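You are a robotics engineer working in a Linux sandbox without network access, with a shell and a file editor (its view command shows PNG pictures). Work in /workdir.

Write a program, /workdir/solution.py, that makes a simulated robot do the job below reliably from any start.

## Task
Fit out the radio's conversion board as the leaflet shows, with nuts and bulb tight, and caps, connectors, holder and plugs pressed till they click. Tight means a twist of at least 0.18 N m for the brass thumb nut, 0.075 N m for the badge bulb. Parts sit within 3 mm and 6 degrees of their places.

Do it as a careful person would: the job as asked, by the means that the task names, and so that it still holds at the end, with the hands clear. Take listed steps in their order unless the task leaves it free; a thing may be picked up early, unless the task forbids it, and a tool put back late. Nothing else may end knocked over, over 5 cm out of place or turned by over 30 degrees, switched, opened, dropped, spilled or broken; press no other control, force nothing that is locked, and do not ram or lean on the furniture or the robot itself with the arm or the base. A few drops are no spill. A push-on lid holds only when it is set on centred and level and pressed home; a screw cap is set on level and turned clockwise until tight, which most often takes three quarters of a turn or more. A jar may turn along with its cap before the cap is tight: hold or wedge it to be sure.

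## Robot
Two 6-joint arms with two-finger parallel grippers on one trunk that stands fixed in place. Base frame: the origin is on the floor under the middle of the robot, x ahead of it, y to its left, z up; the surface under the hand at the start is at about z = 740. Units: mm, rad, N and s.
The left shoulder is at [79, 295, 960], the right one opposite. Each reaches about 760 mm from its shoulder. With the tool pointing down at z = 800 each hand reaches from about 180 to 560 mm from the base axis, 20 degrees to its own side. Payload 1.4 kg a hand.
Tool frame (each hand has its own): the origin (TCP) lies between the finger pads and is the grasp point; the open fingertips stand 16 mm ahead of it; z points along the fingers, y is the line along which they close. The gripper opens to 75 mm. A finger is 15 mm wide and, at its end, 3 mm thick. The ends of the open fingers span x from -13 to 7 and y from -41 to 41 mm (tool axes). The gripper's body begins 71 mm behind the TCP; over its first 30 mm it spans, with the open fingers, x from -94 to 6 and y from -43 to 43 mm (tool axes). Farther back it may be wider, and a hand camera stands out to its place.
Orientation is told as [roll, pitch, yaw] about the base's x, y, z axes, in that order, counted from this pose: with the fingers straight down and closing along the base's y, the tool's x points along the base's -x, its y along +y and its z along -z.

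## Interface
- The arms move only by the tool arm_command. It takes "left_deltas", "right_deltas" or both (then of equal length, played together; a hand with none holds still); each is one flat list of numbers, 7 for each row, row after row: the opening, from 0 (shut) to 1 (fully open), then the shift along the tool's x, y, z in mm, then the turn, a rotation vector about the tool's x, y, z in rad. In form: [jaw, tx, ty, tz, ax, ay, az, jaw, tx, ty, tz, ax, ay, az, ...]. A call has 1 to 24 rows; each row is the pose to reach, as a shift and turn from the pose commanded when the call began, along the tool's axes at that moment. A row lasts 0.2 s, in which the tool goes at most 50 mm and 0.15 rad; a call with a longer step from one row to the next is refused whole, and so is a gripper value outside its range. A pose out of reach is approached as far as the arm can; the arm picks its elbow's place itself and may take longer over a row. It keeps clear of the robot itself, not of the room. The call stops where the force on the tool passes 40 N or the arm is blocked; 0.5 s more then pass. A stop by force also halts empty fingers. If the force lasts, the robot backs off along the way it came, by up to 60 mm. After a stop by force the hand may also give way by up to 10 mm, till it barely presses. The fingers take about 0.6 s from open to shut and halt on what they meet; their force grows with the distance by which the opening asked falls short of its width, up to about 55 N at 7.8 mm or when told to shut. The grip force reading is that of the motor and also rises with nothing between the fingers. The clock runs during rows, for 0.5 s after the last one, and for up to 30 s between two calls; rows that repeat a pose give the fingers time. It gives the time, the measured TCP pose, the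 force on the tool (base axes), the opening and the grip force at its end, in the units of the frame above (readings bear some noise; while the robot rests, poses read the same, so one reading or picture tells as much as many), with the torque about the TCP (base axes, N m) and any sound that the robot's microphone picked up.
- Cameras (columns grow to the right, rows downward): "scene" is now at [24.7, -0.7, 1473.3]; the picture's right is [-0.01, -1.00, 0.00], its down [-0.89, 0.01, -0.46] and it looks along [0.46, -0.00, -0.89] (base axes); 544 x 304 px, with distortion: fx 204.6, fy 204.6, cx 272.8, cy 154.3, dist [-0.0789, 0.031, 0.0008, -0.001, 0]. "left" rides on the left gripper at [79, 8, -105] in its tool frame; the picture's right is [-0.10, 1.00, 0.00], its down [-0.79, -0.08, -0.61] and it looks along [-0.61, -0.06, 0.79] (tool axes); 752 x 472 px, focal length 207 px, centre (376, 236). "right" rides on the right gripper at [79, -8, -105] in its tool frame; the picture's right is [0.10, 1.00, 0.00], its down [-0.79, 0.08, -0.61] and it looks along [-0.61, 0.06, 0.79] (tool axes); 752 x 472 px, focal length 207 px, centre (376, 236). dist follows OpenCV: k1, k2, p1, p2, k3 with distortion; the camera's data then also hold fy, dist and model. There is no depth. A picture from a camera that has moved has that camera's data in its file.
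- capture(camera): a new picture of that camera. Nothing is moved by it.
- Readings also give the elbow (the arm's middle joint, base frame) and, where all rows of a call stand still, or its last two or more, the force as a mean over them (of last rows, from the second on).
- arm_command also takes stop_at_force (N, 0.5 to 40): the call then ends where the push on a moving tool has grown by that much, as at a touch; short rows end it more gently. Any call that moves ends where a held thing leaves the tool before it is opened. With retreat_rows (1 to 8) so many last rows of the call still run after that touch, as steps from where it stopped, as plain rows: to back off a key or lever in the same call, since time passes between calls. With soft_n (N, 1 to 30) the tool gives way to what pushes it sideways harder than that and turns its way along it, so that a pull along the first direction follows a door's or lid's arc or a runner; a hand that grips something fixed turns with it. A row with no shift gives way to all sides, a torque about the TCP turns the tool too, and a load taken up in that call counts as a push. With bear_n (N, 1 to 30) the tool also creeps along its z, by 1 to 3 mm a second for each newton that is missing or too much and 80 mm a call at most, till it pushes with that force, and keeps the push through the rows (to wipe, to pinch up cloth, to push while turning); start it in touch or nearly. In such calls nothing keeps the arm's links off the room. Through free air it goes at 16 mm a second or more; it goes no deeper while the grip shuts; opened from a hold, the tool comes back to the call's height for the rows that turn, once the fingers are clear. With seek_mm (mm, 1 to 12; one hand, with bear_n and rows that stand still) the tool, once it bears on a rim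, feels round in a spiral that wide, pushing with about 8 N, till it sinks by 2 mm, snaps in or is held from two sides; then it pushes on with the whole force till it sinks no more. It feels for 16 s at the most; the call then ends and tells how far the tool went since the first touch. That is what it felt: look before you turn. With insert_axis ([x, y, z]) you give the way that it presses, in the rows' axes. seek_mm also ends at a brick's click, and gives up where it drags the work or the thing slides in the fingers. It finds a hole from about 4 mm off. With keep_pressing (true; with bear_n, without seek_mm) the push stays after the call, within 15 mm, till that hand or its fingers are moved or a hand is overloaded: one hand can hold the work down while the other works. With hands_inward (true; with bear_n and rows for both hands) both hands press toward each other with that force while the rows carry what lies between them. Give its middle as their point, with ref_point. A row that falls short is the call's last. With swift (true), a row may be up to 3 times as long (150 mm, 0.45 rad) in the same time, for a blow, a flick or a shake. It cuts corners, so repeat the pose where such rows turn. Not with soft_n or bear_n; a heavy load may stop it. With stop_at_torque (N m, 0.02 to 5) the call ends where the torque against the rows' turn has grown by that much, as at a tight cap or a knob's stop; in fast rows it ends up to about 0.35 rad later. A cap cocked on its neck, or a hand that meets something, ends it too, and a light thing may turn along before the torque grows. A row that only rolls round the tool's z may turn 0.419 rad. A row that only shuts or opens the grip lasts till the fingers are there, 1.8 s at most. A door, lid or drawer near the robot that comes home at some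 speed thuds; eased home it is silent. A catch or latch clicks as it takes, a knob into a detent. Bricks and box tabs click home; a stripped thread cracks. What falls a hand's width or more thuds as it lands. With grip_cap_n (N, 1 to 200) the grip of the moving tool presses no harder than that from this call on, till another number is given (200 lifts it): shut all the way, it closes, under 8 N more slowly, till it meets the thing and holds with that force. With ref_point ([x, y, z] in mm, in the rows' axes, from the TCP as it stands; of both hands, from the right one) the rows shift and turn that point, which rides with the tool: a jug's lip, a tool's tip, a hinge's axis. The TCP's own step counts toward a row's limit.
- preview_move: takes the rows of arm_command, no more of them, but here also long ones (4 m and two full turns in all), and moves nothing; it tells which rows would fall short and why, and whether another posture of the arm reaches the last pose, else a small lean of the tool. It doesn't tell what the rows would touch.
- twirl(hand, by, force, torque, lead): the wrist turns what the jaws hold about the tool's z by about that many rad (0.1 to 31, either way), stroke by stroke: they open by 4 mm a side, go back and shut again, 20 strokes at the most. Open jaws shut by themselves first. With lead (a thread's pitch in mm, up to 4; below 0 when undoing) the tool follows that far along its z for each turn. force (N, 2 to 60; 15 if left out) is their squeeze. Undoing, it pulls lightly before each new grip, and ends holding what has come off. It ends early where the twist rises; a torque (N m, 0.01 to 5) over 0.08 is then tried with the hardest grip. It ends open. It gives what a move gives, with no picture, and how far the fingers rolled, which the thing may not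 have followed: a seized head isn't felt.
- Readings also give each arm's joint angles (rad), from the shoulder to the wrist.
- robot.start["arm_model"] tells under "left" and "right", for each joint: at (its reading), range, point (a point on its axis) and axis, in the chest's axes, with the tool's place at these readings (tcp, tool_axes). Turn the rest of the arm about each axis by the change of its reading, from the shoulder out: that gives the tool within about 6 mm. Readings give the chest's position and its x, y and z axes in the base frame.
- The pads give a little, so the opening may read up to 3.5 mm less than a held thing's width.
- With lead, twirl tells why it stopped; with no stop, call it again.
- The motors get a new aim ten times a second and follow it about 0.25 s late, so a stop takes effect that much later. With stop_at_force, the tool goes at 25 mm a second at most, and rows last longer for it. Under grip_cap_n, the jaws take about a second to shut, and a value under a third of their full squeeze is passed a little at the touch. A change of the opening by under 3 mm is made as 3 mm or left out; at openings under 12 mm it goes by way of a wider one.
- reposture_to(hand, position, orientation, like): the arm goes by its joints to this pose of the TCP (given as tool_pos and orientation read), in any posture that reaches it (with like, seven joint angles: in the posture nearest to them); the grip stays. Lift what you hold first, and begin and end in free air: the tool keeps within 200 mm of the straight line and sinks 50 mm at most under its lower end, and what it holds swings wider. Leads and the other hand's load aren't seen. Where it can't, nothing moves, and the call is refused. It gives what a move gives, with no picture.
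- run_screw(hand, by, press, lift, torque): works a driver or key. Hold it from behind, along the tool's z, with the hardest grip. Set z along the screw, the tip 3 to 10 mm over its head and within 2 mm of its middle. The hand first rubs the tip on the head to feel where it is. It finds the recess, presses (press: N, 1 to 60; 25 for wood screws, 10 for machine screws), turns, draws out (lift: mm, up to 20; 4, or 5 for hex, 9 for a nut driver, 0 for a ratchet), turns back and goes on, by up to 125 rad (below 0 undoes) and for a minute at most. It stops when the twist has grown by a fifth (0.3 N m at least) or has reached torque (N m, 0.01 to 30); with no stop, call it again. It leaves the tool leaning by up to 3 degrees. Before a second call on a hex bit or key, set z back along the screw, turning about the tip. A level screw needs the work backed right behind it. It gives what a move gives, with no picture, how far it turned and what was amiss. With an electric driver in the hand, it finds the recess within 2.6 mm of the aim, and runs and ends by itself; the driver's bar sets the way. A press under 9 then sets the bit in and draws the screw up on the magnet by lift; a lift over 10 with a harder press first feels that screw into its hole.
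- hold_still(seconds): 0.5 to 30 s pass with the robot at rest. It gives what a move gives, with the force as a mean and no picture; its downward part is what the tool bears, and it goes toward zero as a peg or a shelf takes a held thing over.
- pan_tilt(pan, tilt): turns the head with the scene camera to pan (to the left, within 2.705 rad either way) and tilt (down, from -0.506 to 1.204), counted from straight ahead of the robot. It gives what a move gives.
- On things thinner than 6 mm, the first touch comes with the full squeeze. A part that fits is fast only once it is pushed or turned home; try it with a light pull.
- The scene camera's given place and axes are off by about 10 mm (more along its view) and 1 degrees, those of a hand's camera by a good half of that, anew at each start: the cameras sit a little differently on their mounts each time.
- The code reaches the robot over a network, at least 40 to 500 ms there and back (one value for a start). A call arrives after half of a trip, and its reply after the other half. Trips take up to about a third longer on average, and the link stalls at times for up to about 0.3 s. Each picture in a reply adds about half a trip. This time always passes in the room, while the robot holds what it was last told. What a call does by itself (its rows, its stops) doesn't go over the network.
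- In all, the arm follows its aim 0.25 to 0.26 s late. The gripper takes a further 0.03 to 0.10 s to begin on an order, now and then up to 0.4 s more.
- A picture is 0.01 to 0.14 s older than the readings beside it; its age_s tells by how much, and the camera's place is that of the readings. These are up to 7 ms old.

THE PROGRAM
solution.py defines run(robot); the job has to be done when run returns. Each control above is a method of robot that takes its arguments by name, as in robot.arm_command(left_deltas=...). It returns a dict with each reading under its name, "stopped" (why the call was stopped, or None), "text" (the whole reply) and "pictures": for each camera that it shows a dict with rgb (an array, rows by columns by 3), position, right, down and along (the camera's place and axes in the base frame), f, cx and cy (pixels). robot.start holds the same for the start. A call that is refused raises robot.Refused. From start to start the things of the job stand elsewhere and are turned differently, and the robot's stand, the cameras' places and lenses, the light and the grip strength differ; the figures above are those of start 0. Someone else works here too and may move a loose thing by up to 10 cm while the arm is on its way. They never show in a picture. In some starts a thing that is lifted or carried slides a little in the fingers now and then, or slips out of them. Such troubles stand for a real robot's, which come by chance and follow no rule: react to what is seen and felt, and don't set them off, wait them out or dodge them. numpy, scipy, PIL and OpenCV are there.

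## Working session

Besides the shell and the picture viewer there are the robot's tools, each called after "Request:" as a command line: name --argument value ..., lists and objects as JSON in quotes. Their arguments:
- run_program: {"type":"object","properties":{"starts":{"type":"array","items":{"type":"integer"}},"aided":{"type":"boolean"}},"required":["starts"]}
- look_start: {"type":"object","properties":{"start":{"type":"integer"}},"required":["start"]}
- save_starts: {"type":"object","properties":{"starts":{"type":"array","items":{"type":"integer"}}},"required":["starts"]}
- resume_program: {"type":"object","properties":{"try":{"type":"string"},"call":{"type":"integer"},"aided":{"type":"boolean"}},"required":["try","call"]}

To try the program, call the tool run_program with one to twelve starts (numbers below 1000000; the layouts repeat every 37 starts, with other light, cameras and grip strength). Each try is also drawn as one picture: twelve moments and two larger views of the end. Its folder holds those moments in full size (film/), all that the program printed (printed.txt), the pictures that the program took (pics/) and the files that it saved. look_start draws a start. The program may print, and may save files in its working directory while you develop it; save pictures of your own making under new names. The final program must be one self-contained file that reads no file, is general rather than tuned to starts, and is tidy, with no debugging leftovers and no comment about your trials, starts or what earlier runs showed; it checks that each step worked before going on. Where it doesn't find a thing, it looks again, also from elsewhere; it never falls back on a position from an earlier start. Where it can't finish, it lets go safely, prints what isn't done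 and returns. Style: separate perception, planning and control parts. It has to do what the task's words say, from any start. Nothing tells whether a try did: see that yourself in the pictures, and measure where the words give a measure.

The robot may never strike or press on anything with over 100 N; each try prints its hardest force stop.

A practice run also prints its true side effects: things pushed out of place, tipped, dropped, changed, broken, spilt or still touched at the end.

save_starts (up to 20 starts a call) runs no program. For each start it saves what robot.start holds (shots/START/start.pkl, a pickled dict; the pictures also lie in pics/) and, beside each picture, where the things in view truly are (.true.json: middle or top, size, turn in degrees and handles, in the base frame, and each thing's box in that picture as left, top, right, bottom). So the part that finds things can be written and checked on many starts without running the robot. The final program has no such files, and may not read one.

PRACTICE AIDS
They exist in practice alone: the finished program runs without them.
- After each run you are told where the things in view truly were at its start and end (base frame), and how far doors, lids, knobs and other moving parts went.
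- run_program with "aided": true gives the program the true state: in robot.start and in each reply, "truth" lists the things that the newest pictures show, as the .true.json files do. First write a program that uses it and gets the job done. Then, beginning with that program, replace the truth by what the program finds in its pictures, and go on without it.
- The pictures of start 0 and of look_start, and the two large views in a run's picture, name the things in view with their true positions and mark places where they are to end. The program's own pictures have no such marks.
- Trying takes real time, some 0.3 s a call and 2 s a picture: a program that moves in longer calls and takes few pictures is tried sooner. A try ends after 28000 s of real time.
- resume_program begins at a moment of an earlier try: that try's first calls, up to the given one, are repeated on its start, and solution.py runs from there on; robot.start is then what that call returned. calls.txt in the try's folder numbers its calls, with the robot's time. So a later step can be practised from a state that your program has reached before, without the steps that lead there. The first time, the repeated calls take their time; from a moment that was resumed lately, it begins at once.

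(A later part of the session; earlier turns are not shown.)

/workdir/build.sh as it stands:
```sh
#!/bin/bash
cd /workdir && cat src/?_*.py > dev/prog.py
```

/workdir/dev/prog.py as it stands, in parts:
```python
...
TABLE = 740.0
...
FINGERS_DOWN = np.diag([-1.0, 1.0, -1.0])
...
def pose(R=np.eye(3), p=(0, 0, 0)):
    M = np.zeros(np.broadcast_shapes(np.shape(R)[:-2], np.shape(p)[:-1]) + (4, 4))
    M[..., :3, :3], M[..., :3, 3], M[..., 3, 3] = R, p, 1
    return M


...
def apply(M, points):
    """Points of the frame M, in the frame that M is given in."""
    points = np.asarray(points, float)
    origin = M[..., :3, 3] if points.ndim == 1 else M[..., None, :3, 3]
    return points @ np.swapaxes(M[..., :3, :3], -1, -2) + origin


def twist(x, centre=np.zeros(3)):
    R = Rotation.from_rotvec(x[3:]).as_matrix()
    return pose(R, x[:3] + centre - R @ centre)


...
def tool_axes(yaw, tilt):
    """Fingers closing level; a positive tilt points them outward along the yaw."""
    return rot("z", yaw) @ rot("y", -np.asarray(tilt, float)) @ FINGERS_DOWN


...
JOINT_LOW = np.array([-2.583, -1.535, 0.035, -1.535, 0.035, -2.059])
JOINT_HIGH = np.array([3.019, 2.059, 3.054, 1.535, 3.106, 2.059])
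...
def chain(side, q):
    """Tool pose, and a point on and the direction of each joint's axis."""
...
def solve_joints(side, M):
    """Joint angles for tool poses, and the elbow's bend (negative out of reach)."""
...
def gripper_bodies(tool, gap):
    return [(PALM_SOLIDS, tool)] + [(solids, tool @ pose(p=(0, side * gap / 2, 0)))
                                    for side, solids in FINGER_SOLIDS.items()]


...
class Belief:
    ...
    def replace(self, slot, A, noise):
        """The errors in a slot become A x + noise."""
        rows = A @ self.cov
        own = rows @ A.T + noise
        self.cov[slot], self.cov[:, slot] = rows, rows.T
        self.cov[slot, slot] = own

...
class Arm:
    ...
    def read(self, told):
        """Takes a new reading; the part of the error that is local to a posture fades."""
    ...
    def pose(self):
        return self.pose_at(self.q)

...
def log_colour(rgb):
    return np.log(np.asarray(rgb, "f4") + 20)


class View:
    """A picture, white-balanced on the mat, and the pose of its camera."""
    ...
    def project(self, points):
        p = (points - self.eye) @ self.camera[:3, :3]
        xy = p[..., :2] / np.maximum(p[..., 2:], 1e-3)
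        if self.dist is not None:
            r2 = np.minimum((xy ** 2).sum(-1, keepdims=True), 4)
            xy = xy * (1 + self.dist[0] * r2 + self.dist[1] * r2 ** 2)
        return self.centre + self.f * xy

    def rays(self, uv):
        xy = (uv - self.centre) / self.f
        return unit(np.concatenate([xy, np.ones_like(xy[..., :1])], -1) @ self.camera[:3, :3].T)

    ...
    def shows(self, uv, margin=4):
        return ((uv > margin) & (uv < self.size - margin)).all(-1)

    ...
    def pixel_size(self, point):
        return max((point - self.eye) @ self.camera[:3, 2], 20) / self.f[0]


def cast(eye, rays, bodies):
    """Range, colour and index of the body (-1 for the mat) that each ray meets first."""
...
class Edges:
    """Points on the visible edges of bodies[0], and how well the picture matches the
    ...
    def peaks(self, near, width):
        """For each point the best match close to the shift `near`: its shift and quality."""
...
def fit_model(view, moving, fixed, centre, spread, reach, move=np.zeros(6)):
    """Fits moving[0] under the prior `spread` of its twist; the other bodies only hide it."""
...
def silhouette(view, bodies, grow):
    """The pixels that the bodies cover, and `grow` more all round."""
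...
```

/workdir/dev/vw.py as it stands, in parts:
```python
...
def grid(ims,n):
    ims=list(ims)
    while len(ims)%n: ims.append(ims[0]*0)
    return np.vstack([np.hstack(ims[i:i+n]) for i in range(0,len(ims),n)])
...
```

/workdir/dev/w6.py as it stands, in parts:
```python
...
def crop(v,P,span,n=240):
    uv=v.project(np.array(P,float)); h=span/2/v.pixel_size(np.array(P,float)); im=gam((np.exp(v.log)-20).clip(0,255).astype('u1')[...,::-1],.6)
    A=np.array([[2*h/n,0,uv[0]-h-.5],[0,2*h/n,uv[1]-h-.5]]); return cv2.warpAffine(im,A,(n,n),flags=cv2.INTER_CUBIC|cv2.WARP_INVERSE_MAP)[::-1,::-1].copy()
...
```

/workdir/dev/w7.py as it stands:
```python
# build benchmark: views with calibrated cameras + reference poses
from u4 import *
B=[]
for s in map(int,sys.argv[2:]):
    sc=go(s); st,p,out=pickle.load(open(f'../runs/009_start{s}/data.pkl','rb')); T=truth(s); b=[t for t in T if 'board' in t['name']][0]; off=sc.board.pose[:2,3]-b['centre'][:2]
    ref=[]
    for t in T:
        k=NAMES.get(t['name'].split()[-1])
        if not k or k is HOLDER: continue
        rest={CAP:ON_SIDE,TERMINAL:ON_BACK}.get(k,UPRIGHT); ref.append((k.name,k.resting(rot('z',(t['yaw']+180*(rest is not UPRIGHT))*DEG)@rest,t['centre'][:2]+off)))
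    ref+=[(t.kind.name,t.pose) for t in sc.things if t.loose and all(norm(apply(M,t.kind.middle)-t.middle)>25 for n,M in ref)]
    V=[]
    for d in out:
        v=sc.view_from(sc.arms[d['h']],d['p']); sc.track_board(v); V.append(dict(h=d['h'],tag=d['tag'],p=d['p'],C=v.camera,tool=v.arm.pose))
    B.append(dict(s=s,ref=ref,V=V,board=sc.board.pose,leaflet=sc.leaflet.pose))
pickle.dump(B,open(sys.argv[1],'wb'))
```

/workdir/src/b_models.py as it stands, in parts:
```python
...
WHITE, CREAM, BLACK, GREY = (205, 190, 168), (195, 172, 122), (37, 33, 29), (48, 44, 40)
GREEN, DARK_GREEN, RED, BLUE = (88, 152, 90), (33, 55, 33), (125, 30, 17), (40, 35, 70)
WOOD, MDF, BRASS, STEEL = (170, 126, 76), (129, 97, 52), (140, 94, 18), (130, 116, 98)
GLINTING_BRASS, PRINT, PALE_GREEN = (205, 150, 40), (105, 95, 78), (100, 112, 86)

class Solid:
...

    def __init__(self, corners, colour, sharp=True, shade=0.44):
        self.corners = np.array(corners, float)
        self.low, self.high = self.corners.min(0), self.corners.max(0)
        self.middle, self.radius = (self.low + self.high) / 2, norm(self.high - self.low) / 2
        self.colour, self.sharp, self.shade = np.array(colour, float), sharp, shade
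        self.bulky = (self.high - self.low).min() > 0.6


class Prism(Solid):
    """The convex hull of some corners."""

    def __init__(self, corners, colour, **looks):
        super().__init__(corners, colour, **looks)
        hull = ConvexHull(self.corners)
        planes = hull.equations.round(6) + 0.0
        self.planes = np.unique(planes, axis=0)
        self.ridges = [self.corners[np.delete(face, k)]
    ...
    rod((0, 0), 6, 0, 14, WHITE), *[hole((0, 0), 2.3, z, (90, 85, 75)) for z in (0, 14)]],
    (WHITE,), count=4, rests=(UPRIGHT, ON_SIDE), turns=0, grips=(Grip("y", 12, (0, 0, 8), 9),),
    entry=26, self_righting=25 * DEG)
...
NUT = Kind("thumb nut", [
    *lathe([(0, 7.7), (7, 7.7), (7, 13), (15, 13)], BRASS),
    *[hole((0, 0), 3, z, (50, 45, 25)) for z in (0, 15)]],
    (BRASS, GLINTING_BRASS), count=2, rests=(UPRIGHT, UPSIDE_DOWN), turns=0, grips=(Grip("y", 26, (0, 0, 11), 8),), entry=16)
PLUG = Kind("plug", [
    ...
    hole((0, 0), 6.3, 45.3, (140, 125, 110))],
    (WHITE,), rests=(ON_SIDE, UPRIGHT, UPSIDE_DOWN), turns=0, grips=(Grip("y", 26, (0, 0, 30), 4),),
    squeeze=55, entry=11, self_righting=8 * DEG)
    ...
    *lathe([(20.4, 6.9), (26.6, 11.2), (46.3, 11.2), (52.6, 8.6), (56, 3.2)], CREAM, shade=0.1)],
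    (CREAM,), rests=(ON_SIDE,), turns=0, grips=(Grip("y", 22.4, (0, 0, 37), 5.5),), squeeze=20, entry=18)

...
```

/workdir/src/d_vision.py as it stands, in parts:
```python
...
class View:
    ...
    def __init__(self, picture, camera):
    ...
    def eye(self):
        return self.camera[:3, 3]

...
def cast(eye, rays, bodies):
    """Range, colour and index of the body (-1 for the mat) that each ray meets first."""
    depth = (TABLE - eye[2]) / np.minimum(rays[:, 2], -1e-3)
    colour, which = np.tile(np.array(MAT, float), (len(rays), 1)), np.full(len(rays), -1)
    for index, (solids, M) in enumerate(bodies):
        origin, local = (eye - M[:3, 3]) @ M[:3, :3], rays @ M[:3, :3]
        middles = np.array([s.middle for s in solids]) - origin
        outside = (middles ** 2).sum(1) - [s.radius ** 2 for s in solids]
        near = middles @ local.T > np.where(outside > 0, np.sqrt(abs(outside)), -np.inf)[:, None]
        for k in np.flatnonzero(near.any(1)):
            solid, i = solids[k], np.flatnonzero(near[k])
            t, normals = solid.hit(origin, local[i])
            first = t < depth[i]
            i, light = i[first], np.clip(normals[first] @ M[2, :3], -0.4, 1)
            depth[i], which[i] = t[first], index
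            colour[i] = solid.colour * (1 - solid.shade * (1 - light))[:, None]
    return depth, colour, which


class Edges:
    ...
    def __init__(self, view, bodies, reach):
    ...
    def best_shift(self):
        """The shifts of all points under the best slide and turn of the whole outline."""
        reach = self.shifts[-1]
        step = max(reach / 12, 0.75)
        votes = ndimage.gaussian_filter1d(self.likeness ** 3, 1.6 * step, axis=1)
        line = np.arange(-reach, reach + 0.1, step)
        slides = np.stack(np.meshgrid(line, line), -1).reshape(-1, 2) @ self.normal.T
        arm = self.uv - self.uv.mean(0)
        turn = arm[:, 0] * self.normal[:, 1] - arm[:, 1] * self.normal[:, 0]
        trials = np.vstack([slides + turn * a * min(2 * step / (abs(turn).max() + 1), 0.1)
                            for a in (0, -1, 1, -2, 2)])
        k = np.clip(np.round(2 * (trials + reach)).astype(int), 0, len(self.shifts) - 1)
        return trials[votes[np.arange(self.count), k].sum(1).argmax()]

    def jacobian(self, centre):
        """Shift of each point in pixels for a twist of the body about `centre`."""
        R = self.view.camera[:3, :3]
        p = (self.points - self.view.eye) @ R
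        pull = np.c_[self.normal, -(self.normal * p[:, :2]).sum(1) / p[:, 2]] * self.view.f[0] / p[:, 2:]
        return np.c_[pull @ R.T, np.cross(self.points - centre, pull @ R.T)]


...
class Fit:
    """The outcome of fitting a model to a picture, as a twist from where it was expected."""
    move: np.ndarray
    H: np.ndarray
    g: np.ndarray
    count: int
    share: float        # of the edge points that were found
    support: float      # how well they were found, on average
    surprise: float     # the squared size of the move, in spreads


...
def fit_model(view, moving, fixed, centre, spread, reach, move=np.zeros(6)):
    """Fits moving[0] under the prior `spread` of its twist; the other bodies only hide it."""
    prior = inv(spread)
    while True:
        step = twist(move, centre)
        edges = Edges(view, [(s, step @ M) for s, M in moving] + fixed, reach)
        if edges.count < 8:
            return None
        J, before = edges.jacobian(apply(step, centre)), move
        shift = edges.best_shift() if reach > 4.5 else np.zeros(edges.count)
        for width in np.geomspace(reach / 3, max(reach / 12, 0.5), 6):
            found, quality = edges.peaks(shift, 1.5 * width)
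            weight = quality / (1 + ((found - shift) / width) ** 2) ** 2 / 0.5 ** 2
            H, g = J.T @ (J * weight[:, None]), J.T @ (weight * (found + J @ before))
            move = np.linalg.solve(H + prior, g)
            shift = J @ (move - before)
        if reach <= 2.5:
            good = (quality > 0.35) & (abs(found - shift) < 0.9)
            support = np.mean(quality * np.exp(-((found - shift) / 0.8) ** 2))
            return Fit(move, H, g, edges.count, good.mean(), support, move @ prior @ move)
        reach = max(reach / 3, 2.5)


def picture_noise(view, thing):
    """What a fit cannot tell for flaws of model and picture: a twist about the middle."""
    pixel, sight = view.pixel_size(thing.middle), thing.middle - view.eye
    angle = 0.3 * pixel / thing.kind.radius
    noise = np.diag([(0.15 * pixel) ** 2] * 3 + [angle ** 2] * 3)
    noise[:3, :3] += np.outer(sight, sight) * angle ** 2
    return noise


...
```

```bash
cd /workdir/dev; export OMP_NUM_THREADS=1 OPENBLAS_NUM_THREADS=1; cat > w13.py <<'E'
from u4 import *
from w6 import crop
import copy
def render(v,bodies,m,h):
    uv=np.dstack(np.meshgrid(np.arange(-h,h+1),np.arange(-h,h+1)))+v.project(m).astype(int)
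    col=cast(v.eye,v.rays((uv[:,:,None]+np.array([(.25,.25),(.75,.25),(.25,.75),(.75,.75)])).reshape(-1,2)),bodies)[1].reshape(2*h+1,2*h+1,4,3).mean(2)
    w=copy.copy(v); w.log=v.log.copy(); ok=v.shows(uv,0); w.log[uv[ok][:,1],uv[ok][:,0]]=log_colour(ndimage.gaussian_filter(col,(.6,.6,0)))[ok]; return w
def dots(v,bodies,m,span,n):
    im=crop(v,m,span,n); e=Edges(v,bodies,2.5)
    if e.count:
      y,q=e.peaks(np.zeros(e.count),1.); h=span/2/v.pixel_size(m)
      for p,yy,qq in zip(e.uv,y,q): cv2.circle(im,tuple(np.round((n/2-(p-v.project(m))*n/2/h-1)*16).astype(int)),24,(0,255,0) if qq>.35 and abs(yy)<.9 else (255,0,255),-1,cv2.LINE_AA,4)
    return im
if __name__=='__main__':
  B=pickle.load(open('b1.pkl','rb'))+pickle.load(open('b2.pkl','rb')); C=[]; k={k.name.split()[-1]:k for k in LOOSE_KINDS}[sys.argv[1]]
  for b in B:
    for d in b['V']:
        v=View(d['p'],d['C']); G=gripper_bodies(d['tool'],75); hid=silhouette(v,G,4)
        for n,M in b['ref']:
            m=apply(M,k.middle)
            if n!=k.name or v.pixel_size(m)>1.25 or (m-v.eye)@v.camera[:3,2]<40 or not v.shows(v.project(apply(M,k.corners)),6).all() or (silhouette(v,[(k.solids,M)],0)&hid).any(): continue
            f=fit_model(v,[(k.solids,M)],G,m,np.diag(np.square([4,4,1,.02,.02,.1])),8); C.append((v.pixel_size(m),f.share,v,twist(f.move,m)@M))
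  C.sort(key=lambda c:c[0]); print([(round(c[0],2),round(c[1],2)) for c in np.array([c[:2] for c in C]).tolist()]); ims=[]
  for _,_,v,M in C[:2]+sorted(C,key=lambda c:c[1])[:1]:
    m=apply(M,k.middle); sp=k.radius*2.5; ims+=[crop(v,m,sp,480),crop(render(v,[(k.solids,M)],m,110),m,sp,480),dots(v,[(k.solids,M)],m,sp,480)]
  cv2.imwrite('../v/a.png',grid(ims,3))
E
python w13.py amplifier
```

```text
[(0.89, 0.88), (0.96, 0.77), (0.99, 0.76), (1.0, 0.8), (1.06, 0.83), (1.07, 0.78), (1.15, 0.82), (1.15, 0.48), (1.16, 0.84), (1.19, 0.77), (1.21, 0.81), (1.21, 0.69), (1.22, 0.87), (1.22, 0.84)]
```

View /workdir/v/a.png

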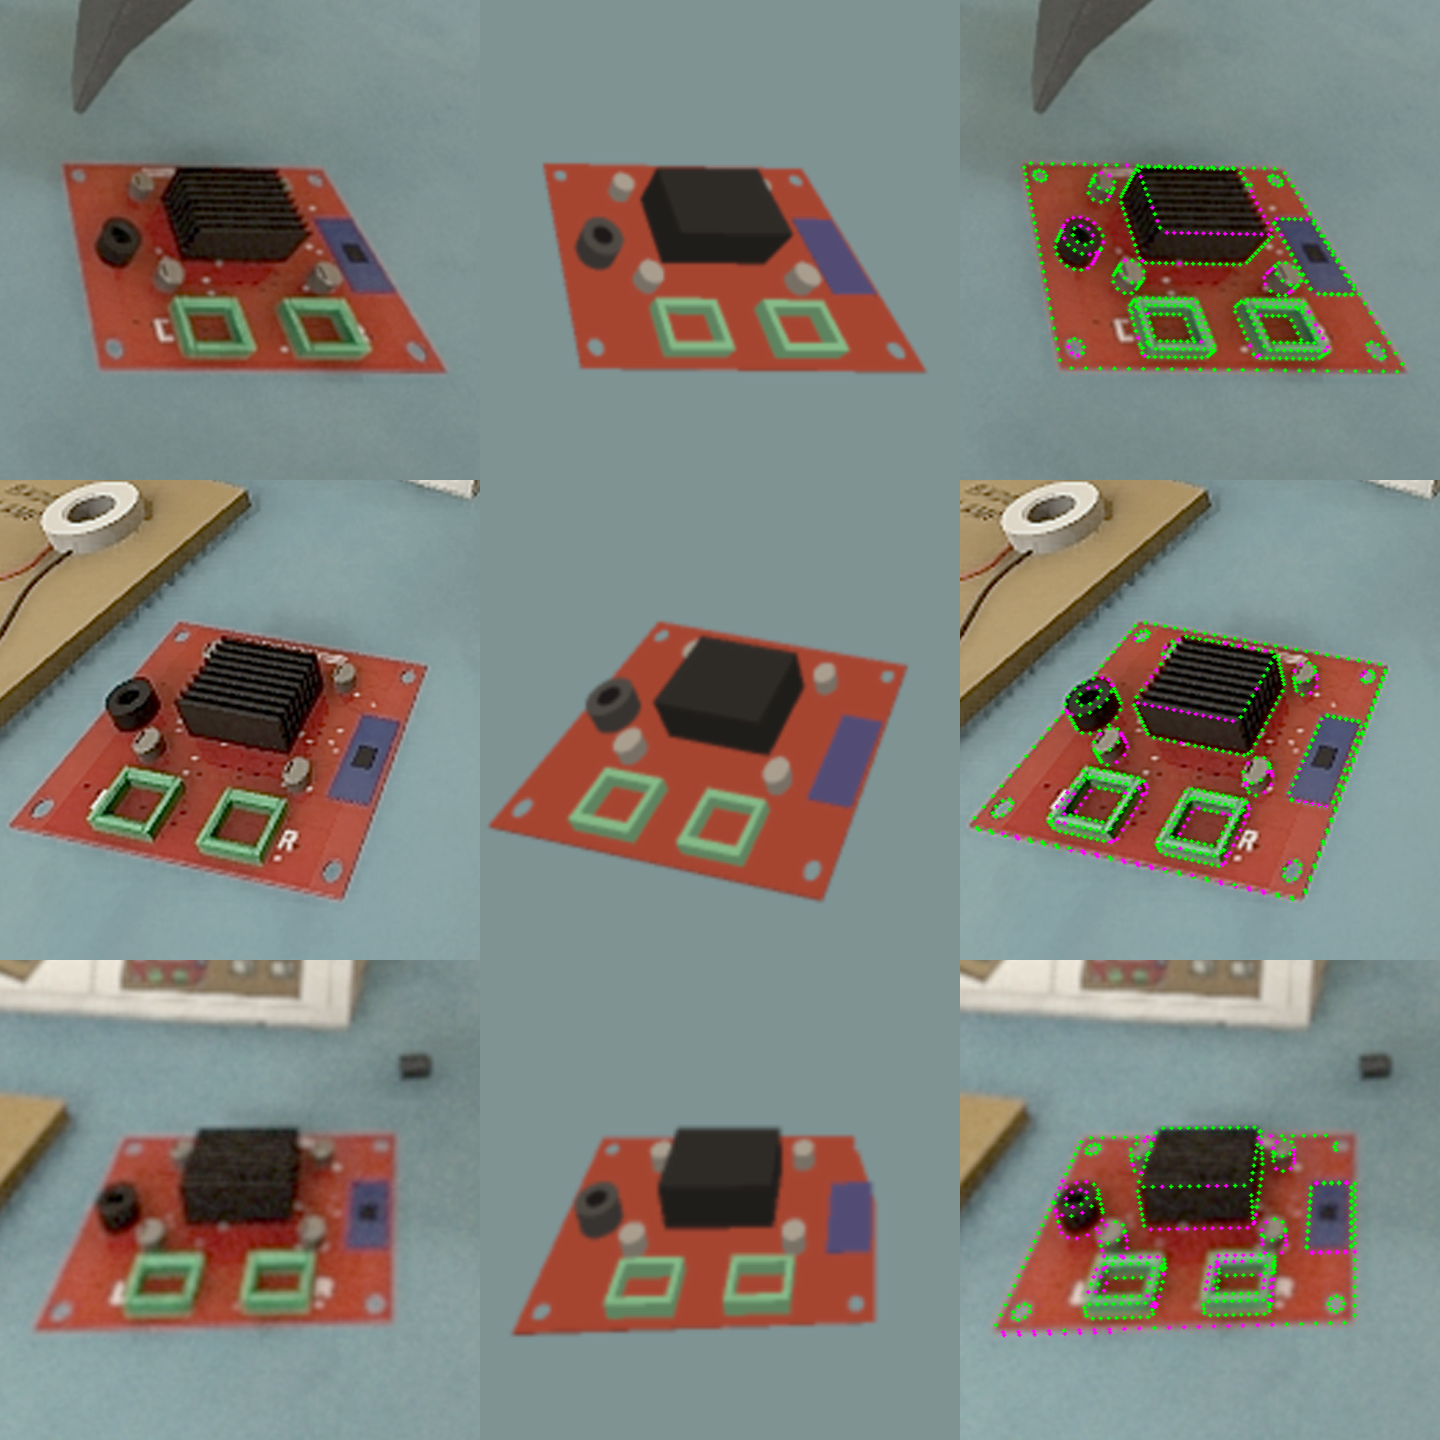

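```bash
cd /workdir && python - <<'E'
s=open('src/d_vision.py').read()
old=s[s.index("    prior = inv(spread)\n    while True:"):s.index("def picture_noise")]
new='''    prior = inv(spread)
    for rounds_left in range(6, -1, -1):
        step = twist(move, centre)
        edges = Edges(view, [(s, step @ M) for s, M in moving] + fixed, reach)
        if edges.count < 8:
            return None
        J, before = edges.jacobian(apply(step, centre)), move
        shift = edges.best_shift() if reach > 4.5 else np.zeros(edges.count)
        for width in np.geomspace(reach / 2.2, max(reach / 12, 0.5), 8):
            found, quality = edges.peaks(shift, 1.5 * width)
            weight = quality / (1 + ((found - shift) / width) ** 2) ** 2 / 0.5 ** 2
            H, g = J.T @ (J * weight[:, None]), J.T @ (weight * (found + J @ before))
            move = np.linalg.solve(H + prior, g)
            shift = J @ (move - before)
        good = (quality > 0.35) & (abs(found - shift) < 0.9)
        if not rounds_left or reach <= 2.5 and (abs(shift).max() < 0.7 or good.mean() < 0.25):
            return Fit(move, H, g, edges.count, good.mean(), move @ prior @ move)
        reach = max(reach / 2.5, 2.5)


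'''
s=s.replace(old,new).replace("    support: float      # how well they were found, on average\n","")
s=s.replace("for a in (0, -1, 1, -2, 2)])","for a in (0, -1, 1, -2, 2, -3, 3)])")
open('src/d_vision.py','w').write(s)
E
./build.sh; cd dev; export OMP_NUM_THREADS=1 OPENBLAS_NUM_THREADS=1; python w13.py amplifier; python w13.py nut
```

```text
[(0.89, 0.88), (0.96, 0.76), (0.99, 0.76), (1.0, 0.8), (1.06, 0.82), (1.07, 0.78), (1.15, 0.83), (1.15, 0.65), (1.16, 0.84), (1.19, 0.77), (1.21, 0.39), (1.21, 0.69), (1.22, 0.87), (1.22, 0.83)]
[(0.71, 0.71), (0.73, 0.83), (0.76, 0.86), (0.78, 0.71), (0.78, 1.0), (0.79, 0.83), (0.8, 0.75), (0.83, 0.96), (0.84, 0.79), (0.84, 0.7), (0.85, 0.88), (0.85, 0.77), (0.86, 0.95), (0.86, 0.9), (0.86, 0.9), (0.88, 0.6), (0.89, 0.95), (0.89, 0.84), (0.89, 0.81), (0.9, 0.98), (0.9, 0.99), (0.9, 0.64), (0.91, 0.35), (0.91, 0.5), (0.91, 0.85), (0.92, 0.7), (0.92, 0.88), (0.93, 0.68), (0.93, 0.29), (0.93, 0.94), (0.94, 0.39), (0.95, 0.87), (0.96, 0.84), (0.96, 0.07), (0.97, 0.37), (0.97, 0.4), (0.98, 0.78), (0.99, 0.89), (0.99, 0.13), (1.0, 0.61), (1.0, 0.77), (1.02, 0.7), (1.03, 0.93), (1.03, 0.57), (1.04, 0.91), (1.04, 0.91), (1.06, 0.83), (1.06, 0.9), (1.07, 1.0), (1.08, 0.77), (1.08, 0.33), (1.1, 0.86), (1.12, 0.9), (1.13, 0.9), (1.13, 0.36), (1.14, 0.97), (1.14, 0.98), (1.14, 0.9), (1.14, 1.0), (1.15, 0.96), (1.16, 0.84), (1.16, 0.95), (1.16, 0.95), (1.16, 0.37), (1.17, 0.73), (1.17, 0.94), (1.17, 0.86), (1.17, 0.36), (1.18, 0.89), (1.2, 0.89), (1.21, 0.58), (1.21, 0.91), (1.21, 0.96), (1.21, 0.61), (1.21, 0.94), (1.23, 0.94), (1.24, 0.96), (1.24, 1.0)]
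```

View /workdir/v/a.png

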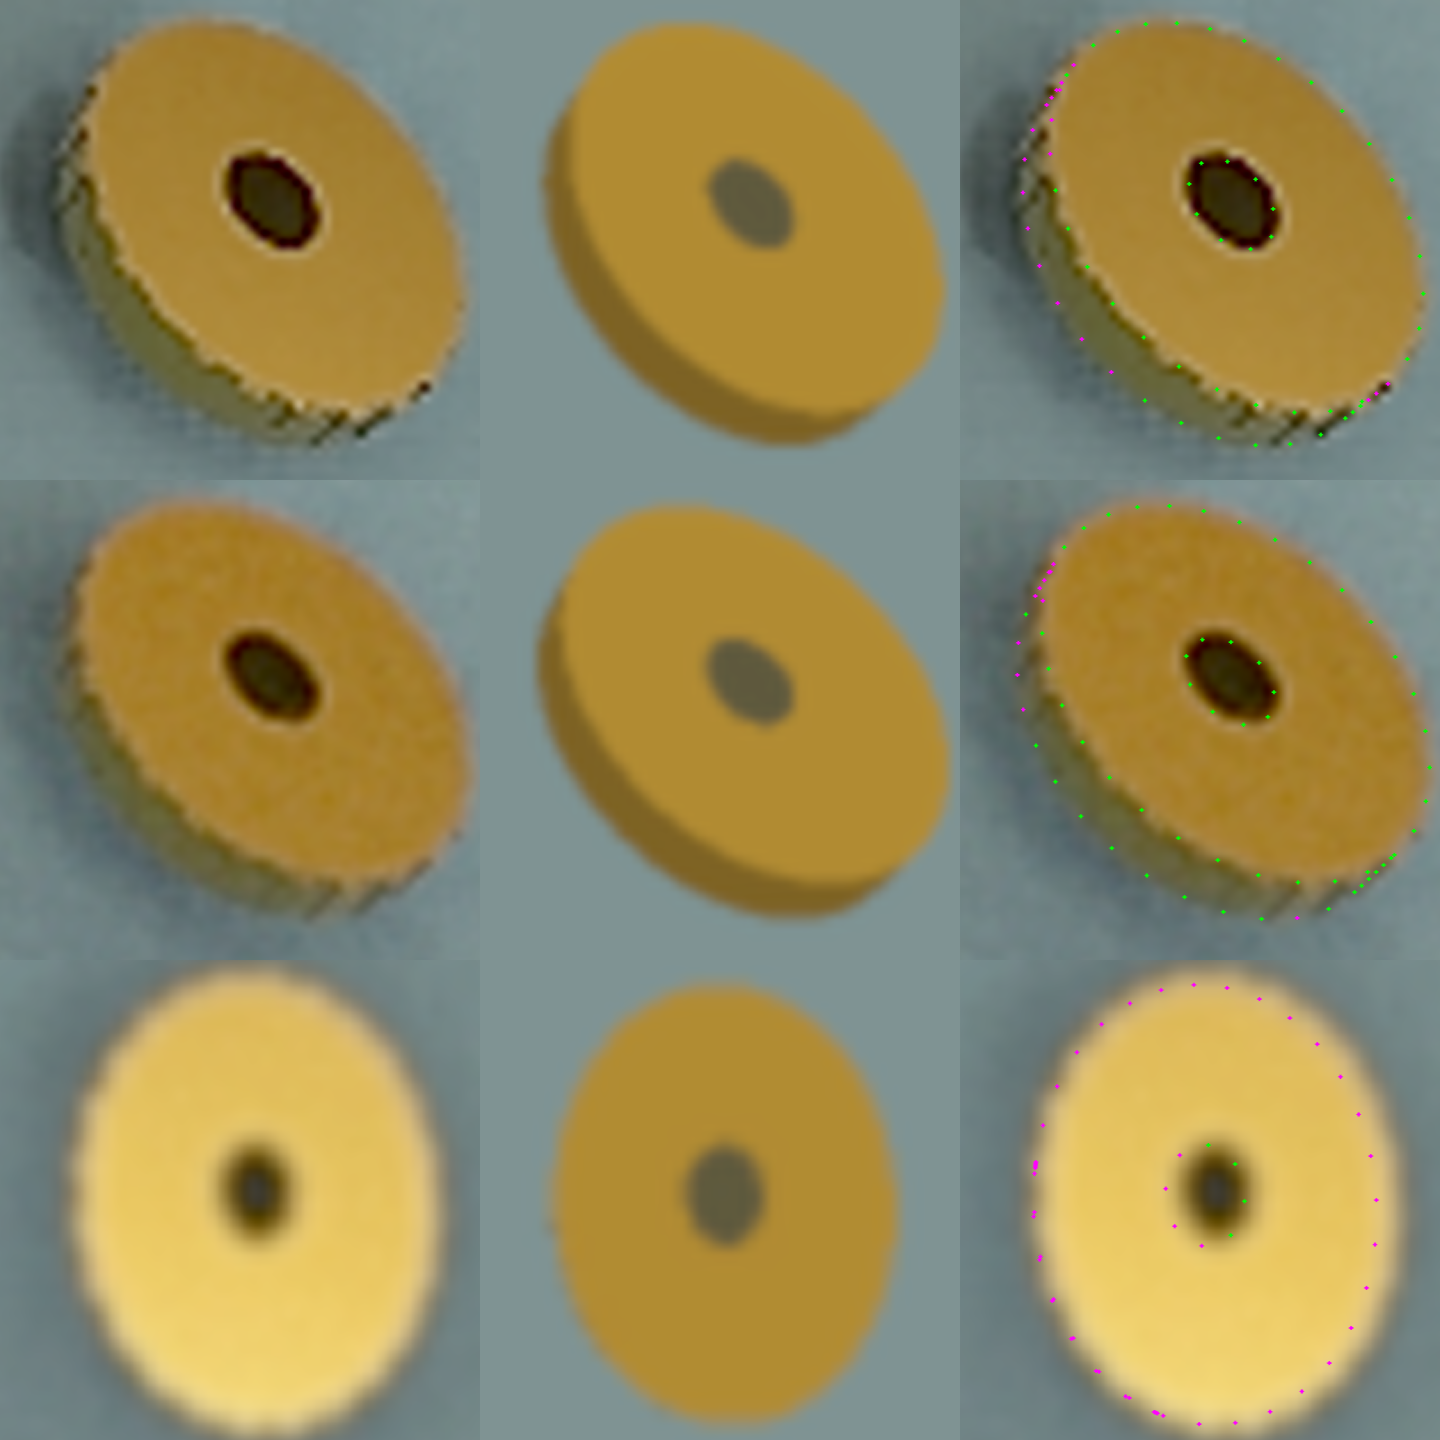

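```bash
cd /workdir && sed -i 's/(140, 94, 18), (130, 116, 98)/(158, 110, 30), (130, 116, 98)/; s/(7, 13), (15, 13)\], BRASS),/(7, 13), (15, 13)], BRASS, shade=0.58),/; s/hole((0, 0), 3, z, (50, 45, 25))/hole((0, 0), 3.1, z, (30, 25, 10))/; s/(BRASS, GLINTING_BRASS), count=2/(DULL_BRASS, GLINTING_BRASS), count=2/; s/^GLINTING_BRASS, PRINT, PALE_GREEN = (205, 150, 40)/DULL_BRASS, GLINTING_BRASS, PRINT, PALE_GREEN = (135, 88, 15), (195, 145, 42)/' src/b_models.py; ./build.sh; cd dev; export OMP_NUM_THREADS=1 OPENBLAS_NUM_THREADS=1;  python w13.py nut | tr -d '(' | tr ')' '\n' | awk -F, '{print $NF}' | sort -n | head -14 | xargs; python w13.py amplifier >/dev/null; python -c "
import cv2; im=cv2.imread('../v/a.png'); cv2.imwrite('../v/a.png',im[960:])"
```

```text
] 0.07 0.35 0.39 0.43 0.46 0.46 0.49 0.49 0.5 0.59 0.61 0.61 0.63
```

View /workdir/v/a.png

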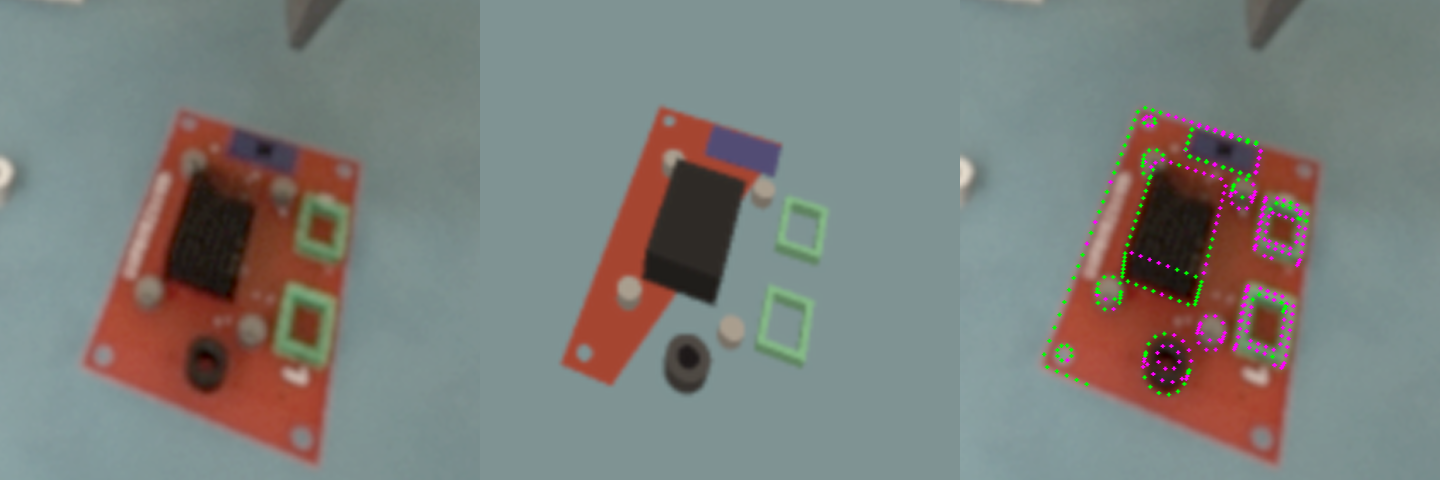

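```bash
cd /workdir && python - <<'E'
s=open('src/b_models.py').read()
s=s.replace("(158, 110, 30), (130, 116, 98)","(138, 90, 15), (130, 116, 98)").replace("DULL_BRASS, GLINTING_BRASS, PRINT, PALE_GREEN = (135, 88, 15), (195, 145, 42)","GLINTING_BRASS, PRINT, PALE_GREEN = (205, 158, 52)").replace("(DULL_BRASS, GLINTING_BRASS)","(BRASS, GLINTING_BRASS)").replace("BRASS, shade=0.58)","BRASS, shade=0.55, glint=GLINTING_BRASS)")
s=s.replace("def __init__(self, corners, colour, sharp=True, shade=0.44):","def __init__(self, corners, colour, sharp=True, shade=0.44, glint=None):")
s=s.replace("self.colour, self.sharp, self.shade = np.array(colour, float), sharp, shade","self.colour, self.sharp, self.shade, self.glint = np.array(colour, float), sharp, shade, glint")
s=s.replace('''class Prism(Solid):''','''    def looks(self, rays, normals):
        """Its colours under light from above, for directions in the room's axes."""
        colours = self.colour * (1 - self.shade * (1 - np.clip(normals[:, 2:], -0.4, 1)))
        if self.glint is not None:
            mirrored = rays[:, 2:] - 2 * (rays * normals).sum(1, keepdims=True) * normals[:, 2:]
            colours += (self.glint - colours) * np.exp((mirrored - 1) / 0.05)
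        return colours


class Prism(Solid):''').replace("min() > 0.6\n\n\n    def looks","min() > 0.6\n\n    def looks")
open('src/b_models.py','w').write(s)
s=open('src/d_vision.py').read()
s=s.replace("    depth = (TABLE - eye[2]) / np.minimum(rays[:, 2], -1e-3)\n","    depth = np.full(len(rays), np.inf)\n")
s=s.replace('''            i, light = i[first], np.clip(normals[first] @ M[2, :3], -0.4, 1)
            depth[i], which[i] = t[first], index
            colour[i] = solid.colour * (1 - solid.shade * (1 - light))[:, None]
''','''            i = i[first]
            depth[i], which[i] = t[first], index
            colour[i] = solid.looks(rays[i], normals[first] @ M[:3, :3].T)
''')
open('src/d_vision.py','w').write(s)
E
./build.sh; cd dev; export OMP_NUM_THREADS=1 OPENBLAS_NUM_THREADS=1;  python w13.py nut | tr -d '(' | tr ')' '\n' | awk -F, '{print $NF}' | sort -n | head -14 | xargs; (python w7.py b1.pkl 0 1 3 4 6 >/tmp/o1 & python w7.py b2.pkl 9 12 14 17 18 >/tmp/o2; wait); cat /tmp/o1 /tmp/o2; cat ../runs/007_start0/solution.py | head -50; head -c 2500 ../runs/007_start0/printed.txt
```

```text
] 0.38 0.38 0.39 0.41 0.46 0.49 0.55 0.56 0.57 0.61 0.63 0.65 0.65
0 True TTTTTT fingers TTTTTT leaflet NNNTNNNNFTNN time 17.0 missing [] extra []
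1 True TTTT fingers TTTTTT leaflet NTTTTTTTTNNT time 20.1 missing [] extra []
   ANGLE black post cap [524.0, -291.0, 746.0] 180 [-1.  0. -0.] 0.69
3 True TTTTTT fingers TTTTTT leaflet NTTTNTNNFTNF time 19.7 missing ['lamp holder'] extra [('spacer', [391.0, -156.0, 747.0], np.float64(0.6)), ('bulb', [453.0, -132.0, 751.0], np.float64(0.8)), ('bulb', [596.0, -116.0, 751.0], np.float64(1.6)), ('spacer', [470.0, -224.0, 747.0], np.float64(0.8)), ('spacer', [413.0, -247.0, 747.0], np.float64(0.6)), ('spacer', [596.0, -167.0, 747.0], np.float64(1.4)), ('spacer', [572.0, -118.0, 746.0], np.float64(1.8))]
4 True TTTTTT fingers TTTTTT leaflet NTTNNNTNTTNT time 20.1 missing [] extra []
6 True TTTTTT fingers TTTTTT leaflet NTTTNTNNFTNF time 17.5 missing [] extra []
9 True TTFTTT fingers TTTTTT leaflet NTTTNTNNFTNF time 23.9 missing [] extra []
   ANGLE black post cap [545.0, -207.0, 746.0] 179 [-1.  0.  0.] 1.34
12 True TTTTTTT fingers TTTFTTT leaflet NNTTNTFFTFF time 15.0 missing [] extra []
   ANGLE green terminal block [203.0, 21.0, 746.0] 180 [-0.  1. -0.] 1.33
14 True TTTT fingers TTTTTT leaflet NTNTNNTFFTNF time 16.6 missing [] extra []
   ANGLE black post cap [466.0, -113.0, 746.0] 180 [-1.  0.  0.] 0.74
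17 True TTTT fingers TTTTTT leaflet NNTTNNNNTNNN time 19.9 missing [] extra []
18 True TTTTTT fingers TTTTTT leaflet TNTTNTNTTFTN time 15.9 missing ['lamp holder'] extra []
   ANGLE black post cap [575.0, -524.0, 746.0] 178 [-1.  0.  0.] 1.54
import sys,pickle,time; sys.path.insert(0,'/workdir/dev')
from kin import *
np.set_printoptions(precision=2,suppress=True,linewidth=170)
def run(robot):
    out=[]; cmd={}; jaw={'left':1,'right':1}; log=open('log.txt','w')
    def P(*a): print(*a,file=log,flush=True)
    def go(h,M):
        r=robot.reposture_to(hand=h,position=M[:3,3].tolist(),orientation=R2ori(M[:3,:3]).tolist(),like=q7(ik(h,M))); cmd[h]=M; return r
    def rows(h,Ms,tag,**k):
        d=[]
        for M in Ms:
            D=inv(cmd[h])@M; d+=[jaw[h],*D[:3,3],*Rot.from_matrix(D[:3,:3]).as_rotvec()]
        t=time.time(); r=robot.arm_command(**{h+'_deltas':[float(x) for x in d]},**k); cmd[h]=Ms[-1]
        M=readT(r,h); qc=ik(h,cmd[h])
        P(tag,'t',r['clock'],round(time.time()-t,2),'err',M[:3,3]-cmd[h][:3,3],'q',(readq(r,h)-qc)*1000,'F',r[h+'_force'],r[h+'_moment'],r['stopped'],list(r['pictures']))
        out.append(dict(tag=tag,h=h,M=cmd[h],r=r)); return r
    def sh(M,d): return T(M[:3,:3],M[:3,3]+d)
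    sys.path.insert(0,'/workdir/dev'); from vis import twist
    src=open('/workdir/dev/t6.py').read(); G=dict(np=np,twist=twist,fk=fk,SIDE=SIDE,MOUNT=MOUNT); exec(src[src.index('d2r'):src.index('D=[')],G)
    h='left'; jaw[h]=0
    def un(M):
        X=M.copy()
        for _ in range(4): X=M@inv(G['tool'](h,ik(h,X)))@X
        return X
    def true(r): return G['tool'](h,readq(r,h))
    go(h,T(toolR(-0.5,0),[400,130,880])); rows(h,[cmd[h]]*3,'shut')
    for yaw,tilt in ((-0.5,0),(-0.5,25),(-0.5,45),(-1.2,-15),(-1.2,-30)):
        R=toolR(yaw,np.radians(tilt)); p=np.array([440.,80,800]) if tilt>=0 else np.array([410.,150,800]) if 0 else np.array([425.,125,800])
        go(h,un(T(R,p+[0,0,50]))); go(h,un(T(R,p)))
        z0=752+16*np.cos(np.radians(tilt))+7*abs(np.sin(np.radians(tilt)))
        for dz in (4,2,0,-2,-4,-7)+((-12,-18) if tilt==45 else ()):
            r=rows(h,[un(T(R,[p[0],p[1],z0+dz]))]*2,f'{tilt} {dz}'); X=true(r); P('    true',X[:3,3]-[p[0],p[1],z0],Rot.from_matrix(X[:3,:3]@R.T).as_rotvec()*57.3)
        r=rows(h,[un(T(R,[p[0],p[1],z0+3]))]*2,f'back')
        if tilt==45:
            ax=cmd[h][:3,:3].T@[0,0,-1]
            for f in (8,25):
                r=rows(h,[cmd[h]]*15,f'bear {f}',bear_n=f,insert_axis=ax.tolist()); X=true(r); P('    true',X[:3,3]-[p[0],p[1],z0],Rot.from_matrix(X[:3,:3]@R.T).as_rotvec()*57.3); P([l for l in r['text'].split('\n') if not l.startswith(('right','chest','head'))][-3:])
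                r=rows(h,[cmd[h]],'still')
        go(h,un(T(R,p+[0,0,50])))
    R=toolR(-0.3,0.7); go(h,un(T(R,[350,120,800])));go(h,un(T(R,[360,120,762])))
    for x in (368,374,380,386,392,398,404,360): r=rows(h,[un(T(R,[x,120,762]))]*2,f'x{x}')
    go(h,un(T(R,[350,120,900]))); go(h,T(toolR(0.3,0),[320,350,970]))
Traceback (most recent call last):
  File "solution.py", line 29, in run
    go(h,un(T(R,p+[0,0,50]))); go(h,un(T(R,p)))
         ~~^^^^^^^^^^^^^^^^^
  File "solution.py", line 23, in un
    for _ in range(4): X=M@inv(G['tool'](h,ik(h,X)))@X
                               ~~~~~~~~~^^^^^^^^^^^
  File "<string>", line 4, in tool
TypeError: unsupported operand type(s) for +: 'NoneType' and 'float'
```

```bash
cd /workdir && wc -l src/*.py && sed -i 's/    (CREAM,), rests=(ON_SIDE,), turns=0/    (WHITE, CREAM), rests=(ON_SIDE,), turns=0/; s/    (WHITE,), rests=(ON_SIDE, UPRIGHT, UPSIDE_DOWN)/    (WHITE, CREAM), rests=(ON_SIDE, UPRIGHT, UPSIDE_DOWN)/; s/    (WHITE,), count=4/    (WHITE, CREAM), count=4/' src/b_models.py && ./build.sh && grep -c "WHITE, CREAM)" src/b_models.py; grep -v true runs/008_start0/log.txt | cut -c1-150 | head -24; echo; cut -c1-150 runs/006_start0/log.txt | head -30
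```

```text
  126 src/a_geometry.py
  304 src/b_models.py
  187 src/c_belief.py
  340 src/d_vision.py
  265 src/e_scene.py
 1222 total
3
shut t 2.9 0.96 err [-0.1  0.2  0.5] q [ 0.58 -3.    2.32 -1.92  2.2   4.58] F [-1.8, 0.3, 0.3] [-0.01, 0.01, 0.0] None []
pre t 6.0 0.79 err [1.04 0.11 0.31] q [-1.08  1.03 -4.96  6.26  2.71 -4.17] F [0.9, -0.6, 1.1] [0.09, 0.02, 0.0] None []
touch t 7.1 0.92 err [ 1.31 -0.32  1.22] q [ 0.77 -0.86 -6.46  6.65  2.61 -2.29] F [-3.2, 2.6, 4.6] [0.0, 0.06, -0.05] None []
40 K10 f4 t 8.8 1.57 err [11.79 -6.09  8.88] q [ -1.23  -5.43  -0.46 -54.87   1.99  -3.09] F [-0.5, 1.1, 3.3] [-0.04, -0.12, 0.02] None []
40 K10 f10 t 10.5 1.6 err [ 27.26 -14.56  18.04] q [  -1.23  -11.3    -9.96 -107.64   -0.95   -3.28] F [0.4, -0.5, 7.1] [0.01, -0.14, 0.06] None []
40 K10 f17 t 12.2 1.79 err [ 43.84 -24.81  25.82] q [   0.77  -19.31   -8.21 -189.54    0.45   -3.17] F [3.7, -2.4, 10.9] [-0.07, -0.21, 0.03] None []
40 K10 f24 t 13.9 1.62 err [ 63.48 -35.77  32.21] q [   0.77  -23.32  -13.46 -265.44   -1.15   -2.07] F [5.0, -3.1, 18.4] [-0.08, -0.2, -0.02] None []
40 K10 f0 t 15.6 1.63 err [ 1.51 -0.12  1.02] q [  0.77  -0.86   4.54 -11.35   5.61  -1.29] F [-0.7, 0.3, 3.8] [0.06, 0.0, 0.02] None []
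pre t 16.5 0.92 err [ 0.84  0.81 -1.49] q [-1.08  5.03  0.04 -3.74  5.71 -1.17] F [-0.3, 0.1, -2.7] [0.01, -0.06, 0.0] None []
touch t 17.6 0.82 err [0.81 1.28 1.22] q [-1.23 -4.86 -0.46  4.65  4.61 -1.29] F [-0.4, 0.5, 2.4] [0.07, 0.03, 0.0] None []
40 K6 f4 t 19.3 1.6 err [16.62 -9.36 11.44] q [  0.77  -5.43  -5.46 -71.21   3.24  -0.28] F [0.0, -0.1, 9.2] [-0.01, -0.04, 0.0] None []
40 K6 f10 t 21.0 1.6 err [ 40.17 -22.65  22.51] q [   0.77  -11.3    -7.96 -176.5    -1.33    0.73] F [2.3, -1.8, 12.3] [-0.05, -0.15, -0.02] None []
40 K6 f17 t 22.7 1.74 err [ 66.89 -38.77  31.2 ] q [   0.77  -22.31  -17.21 -278.     -6.      2.24] F [9.0, -4.8, 15.6] [-0.11, -0.19, -0.04] None []
40 K6 f24 t 24.4 1.59 err [ 93.36 -52.45  30.86] q [  -1.23  -27.32  -27.46 -372.5    -6.66    2.75] F [9.6, -6.0, 20.6] [-0.23, -0.45, 0.03] None []
40 K6 f0 t 26.1 1.63 err [0.21 1.68 1.32] q [-2.23 -4.86 -0.46  9.65  2.61 -2.29] F [-5.2, 1.3, 5.2] [0.07, 0.03, 0.14] None []
pre t 27.0 0.82 err [ 0.54  1.11 -0.79] q [-1.08  1.03 -1.96  1.26  2.71 -2.17] F [0.3, -0.2, -2.7] [0.0, -0.03, 0.04] None []
touch t 28.1 0.75 err [0.11 0.78 1.32] q [-1.23 -6.86  0.54  4.65  2.61 -2.29] F [0.4, 0.2, 2.6] [0.03, 0.0, 0.05] None []
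40 K16 f4 t 29.8 1.62 err [ 6.98 -3.7   6.94] q [  0.77  -7.43  -2.46 -23.67   2.97  -1.54] F [-4.2, 2.6, 5.9] [-0.01, -0.08, 0.0] None []
40 K16 f10 t 31.4 1.71 err [ 17.36 -10.57  14.21] q [  2.77 -12.3   -7.96 -66.16   1.51  -0.41] F [-1.1, 1.3, 12.0] [0.03, -0.01, -0.01] None []
40 K16 f17 t 33.1 1.68 err [ 29.73 -16.5   22.07] q [  -1.23  -22.31   -3.21 -128.22   -1.36   -1.09] F [-0.6, -0.1, 15.1] [0.01, -0.1, 0.02] None []
40 K16 f24 t 34.9 1.58 err [ 41.34 -24.31  26.89] q [   2.77  -23.32  -15.46 -161.28   -2.24    0.23] F [-4.4, 2.3, 23.3] [-0.05, -0.26, -0.04] None [
40 K16 f0 t 36.6 1.49 err [ 2.41 -0.02  1.02] q [-2.23  2.14 -7.46  2.65  2.61 -1.29] F [-5.8, 3.1, 7.9] [0.04, 0.06, -0.02] None []
pre t 40.8 0.58 err [-0.62  0.57  2.03] q [ -3.29 -11.43  10.75  -5.04  -6.91  -5.27] F [-0.8, -0.7, 2.1] [0.04, 0.07, 0.03] None []
touch t 41.9 0.73 err [-1.14  0.66  1.64] q [-2.43 -8.73  8.23 -1.3  -6.94 -5.42] F [-2.3, 2.1, 2.0] [0.01, 0.04, -0.01] None []

still t 2.0 0.49 err [-0.7  0.2  1.1] q [-0.77 -2.88  1.86  3.49  1.78  4.04] F [-4.2, 1.6, -0.3] [-0.01, -0.03, 0.0] None []
clock: 2.0
left_tool_pos: [479.3, 130.2, 881.1]
left_orientation: [0.0, -0.3, -0.496]
left_force: [-4.2, 1.6, -0.3]
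left_mean force: [-4.71, 1.8, -0.44]
left_moment: [-0.01, -0.03, 0.0]
left_finger_gap: 74.9
left_grip_force: 0.1
left_joint angles: [0.382, 0.634, 0.0, 1.374, 0.838, 1.538, -0.108]
left_elbow: [223.0, 234.0, 1172.9]
right_tool_pos: [290.9, -415.5, 968.8]
right_orientation: [-0.007, 0.002, -0.005]
right_force: [0.3, -0.1, -0.4]
right_mean force: [-0.05, 0.02, -0.09]
right_moment: [-0.01, 0.02, -0.01]
right_finger_gap: 74.9
right_grip_force: 0.0
right_joint angles: [-0.394, 0.098, 0.0, 1.766, 1.274, 1.578, -0.389]
right_elbow: [101.9, -317.9, 1223.0]
left joints allow a turn about the tool's z of: [1.92, -2.269]
chest position: [0.1, -0.1, 959.9]
chest axes: [[1.0, 0.0, 0.0], [0.0, 1.0, 0.0], [0.0, 0.0, 1.0]]
head pan, tilt: [-0.009, 1.091]
dict_keys(['stopped', 'text', 'clock', 'left_tool_pos', 'left_orientation', 'left_force', 'left_mean force', 'left_moment', 'left_finger_gap', 'left_g
ax0 1 t 2.9 0.5 err [-0.2 -0.1  0.8] q [-0.1  -0.93 -0.14  1.52  1.97  4.68] F [-5.3, 2.7, 0.3] [0.01, 0.0, 0.02] None []
ax0 2 t 3.8 0.5 err [0.1 0.  0.6] q [-1.43 -2.    0.88 -0.46  2.17  5.32] F [-4.4, 1.6, -0.8] [0.0, -0.02, 0.07] None []
ax0 3 t 4.7 0.5 err [-0.1  0.   1.5] q [-0.77 -5.07  2.92 -0.45  2.36  5.95] F [-4.2, 2.7, -0.7] [-0.01, -0.04, 0.02] None []
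ax0 4 t 5.6 0.48 err [ 0.  -0.7  0.9] q [ 1.89 -3.16  0.99 -1.46  2.56  6.59] F [-5.1, 2.3, -1.1] [0.0, -0.06, -0.01] None []
ax0 5 t 6.5 0.63 err [ 0.  -0.1  2. ] q [-0.45 -6.25  2.08 -1.48  2.75  5.22] F [-6.2, 0.7, -0.7] [-0.02, -0.06, -0.02] None []
```

```bash
cd /workdir && cat > solution.py <<'E'
import sys,pickle,os; sys.path.insert(0,'/workdir/dev')
from prog import *
def run(robot):
    rng=np.random.default_rng(int(os.getcwd().split('start')[-1])); out=[]
    def go(h,s,M):
        robot.reposture_to(hand=h,position=M[:3,3].tolist(),orientation=Rotation.from_matrix(M[:3,:3]@FINGERS_DOWN).as_euler('xyz').tolist(),like=np.insert(solve_joints(s,M)[0],2,0).tolist())
    go('right',-1,pose(tool_axes(-.7,0),[270,-480,1000])); H=pose(tool_axes(-.3,0),[380,230,960]); go('left',1,H); q0=solve_joints(1,H)[0]
    while len(out)<220:
        M=pose(tool_axes(rng.uniform(-3.2,3.2),rng.uniform(-.6,.9)),[rng.uniform(150,340),rng.uniform(-150,520),rng.choice([757,757,880])])
        q,b=solve_joints(1,M)
        if b<.3 or (q<JOINT_LOW+.05).any() or (q>JOINT_HIGH-.05).any(): continue
        d=[]
        for t in np.linspace(0,1,7)[1:]:
            D=inv(H)@chain(1,q0+t*(q-q0))[0]; d+=[1.,*D[:3,3],*Rotation.from_matrix(D[:3,:3]).as_rotvec()]
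        try: r=robot.preview_move(left_deltas=[float(x) for x in d]); txt=r['text']
        except robot.Refused as e: txt='REFUSED '+str(e)
        out.append((M,q,txt))
    pickle.dump(out,open('data.pkl','wb'))
E
```

```text
(no output)
```

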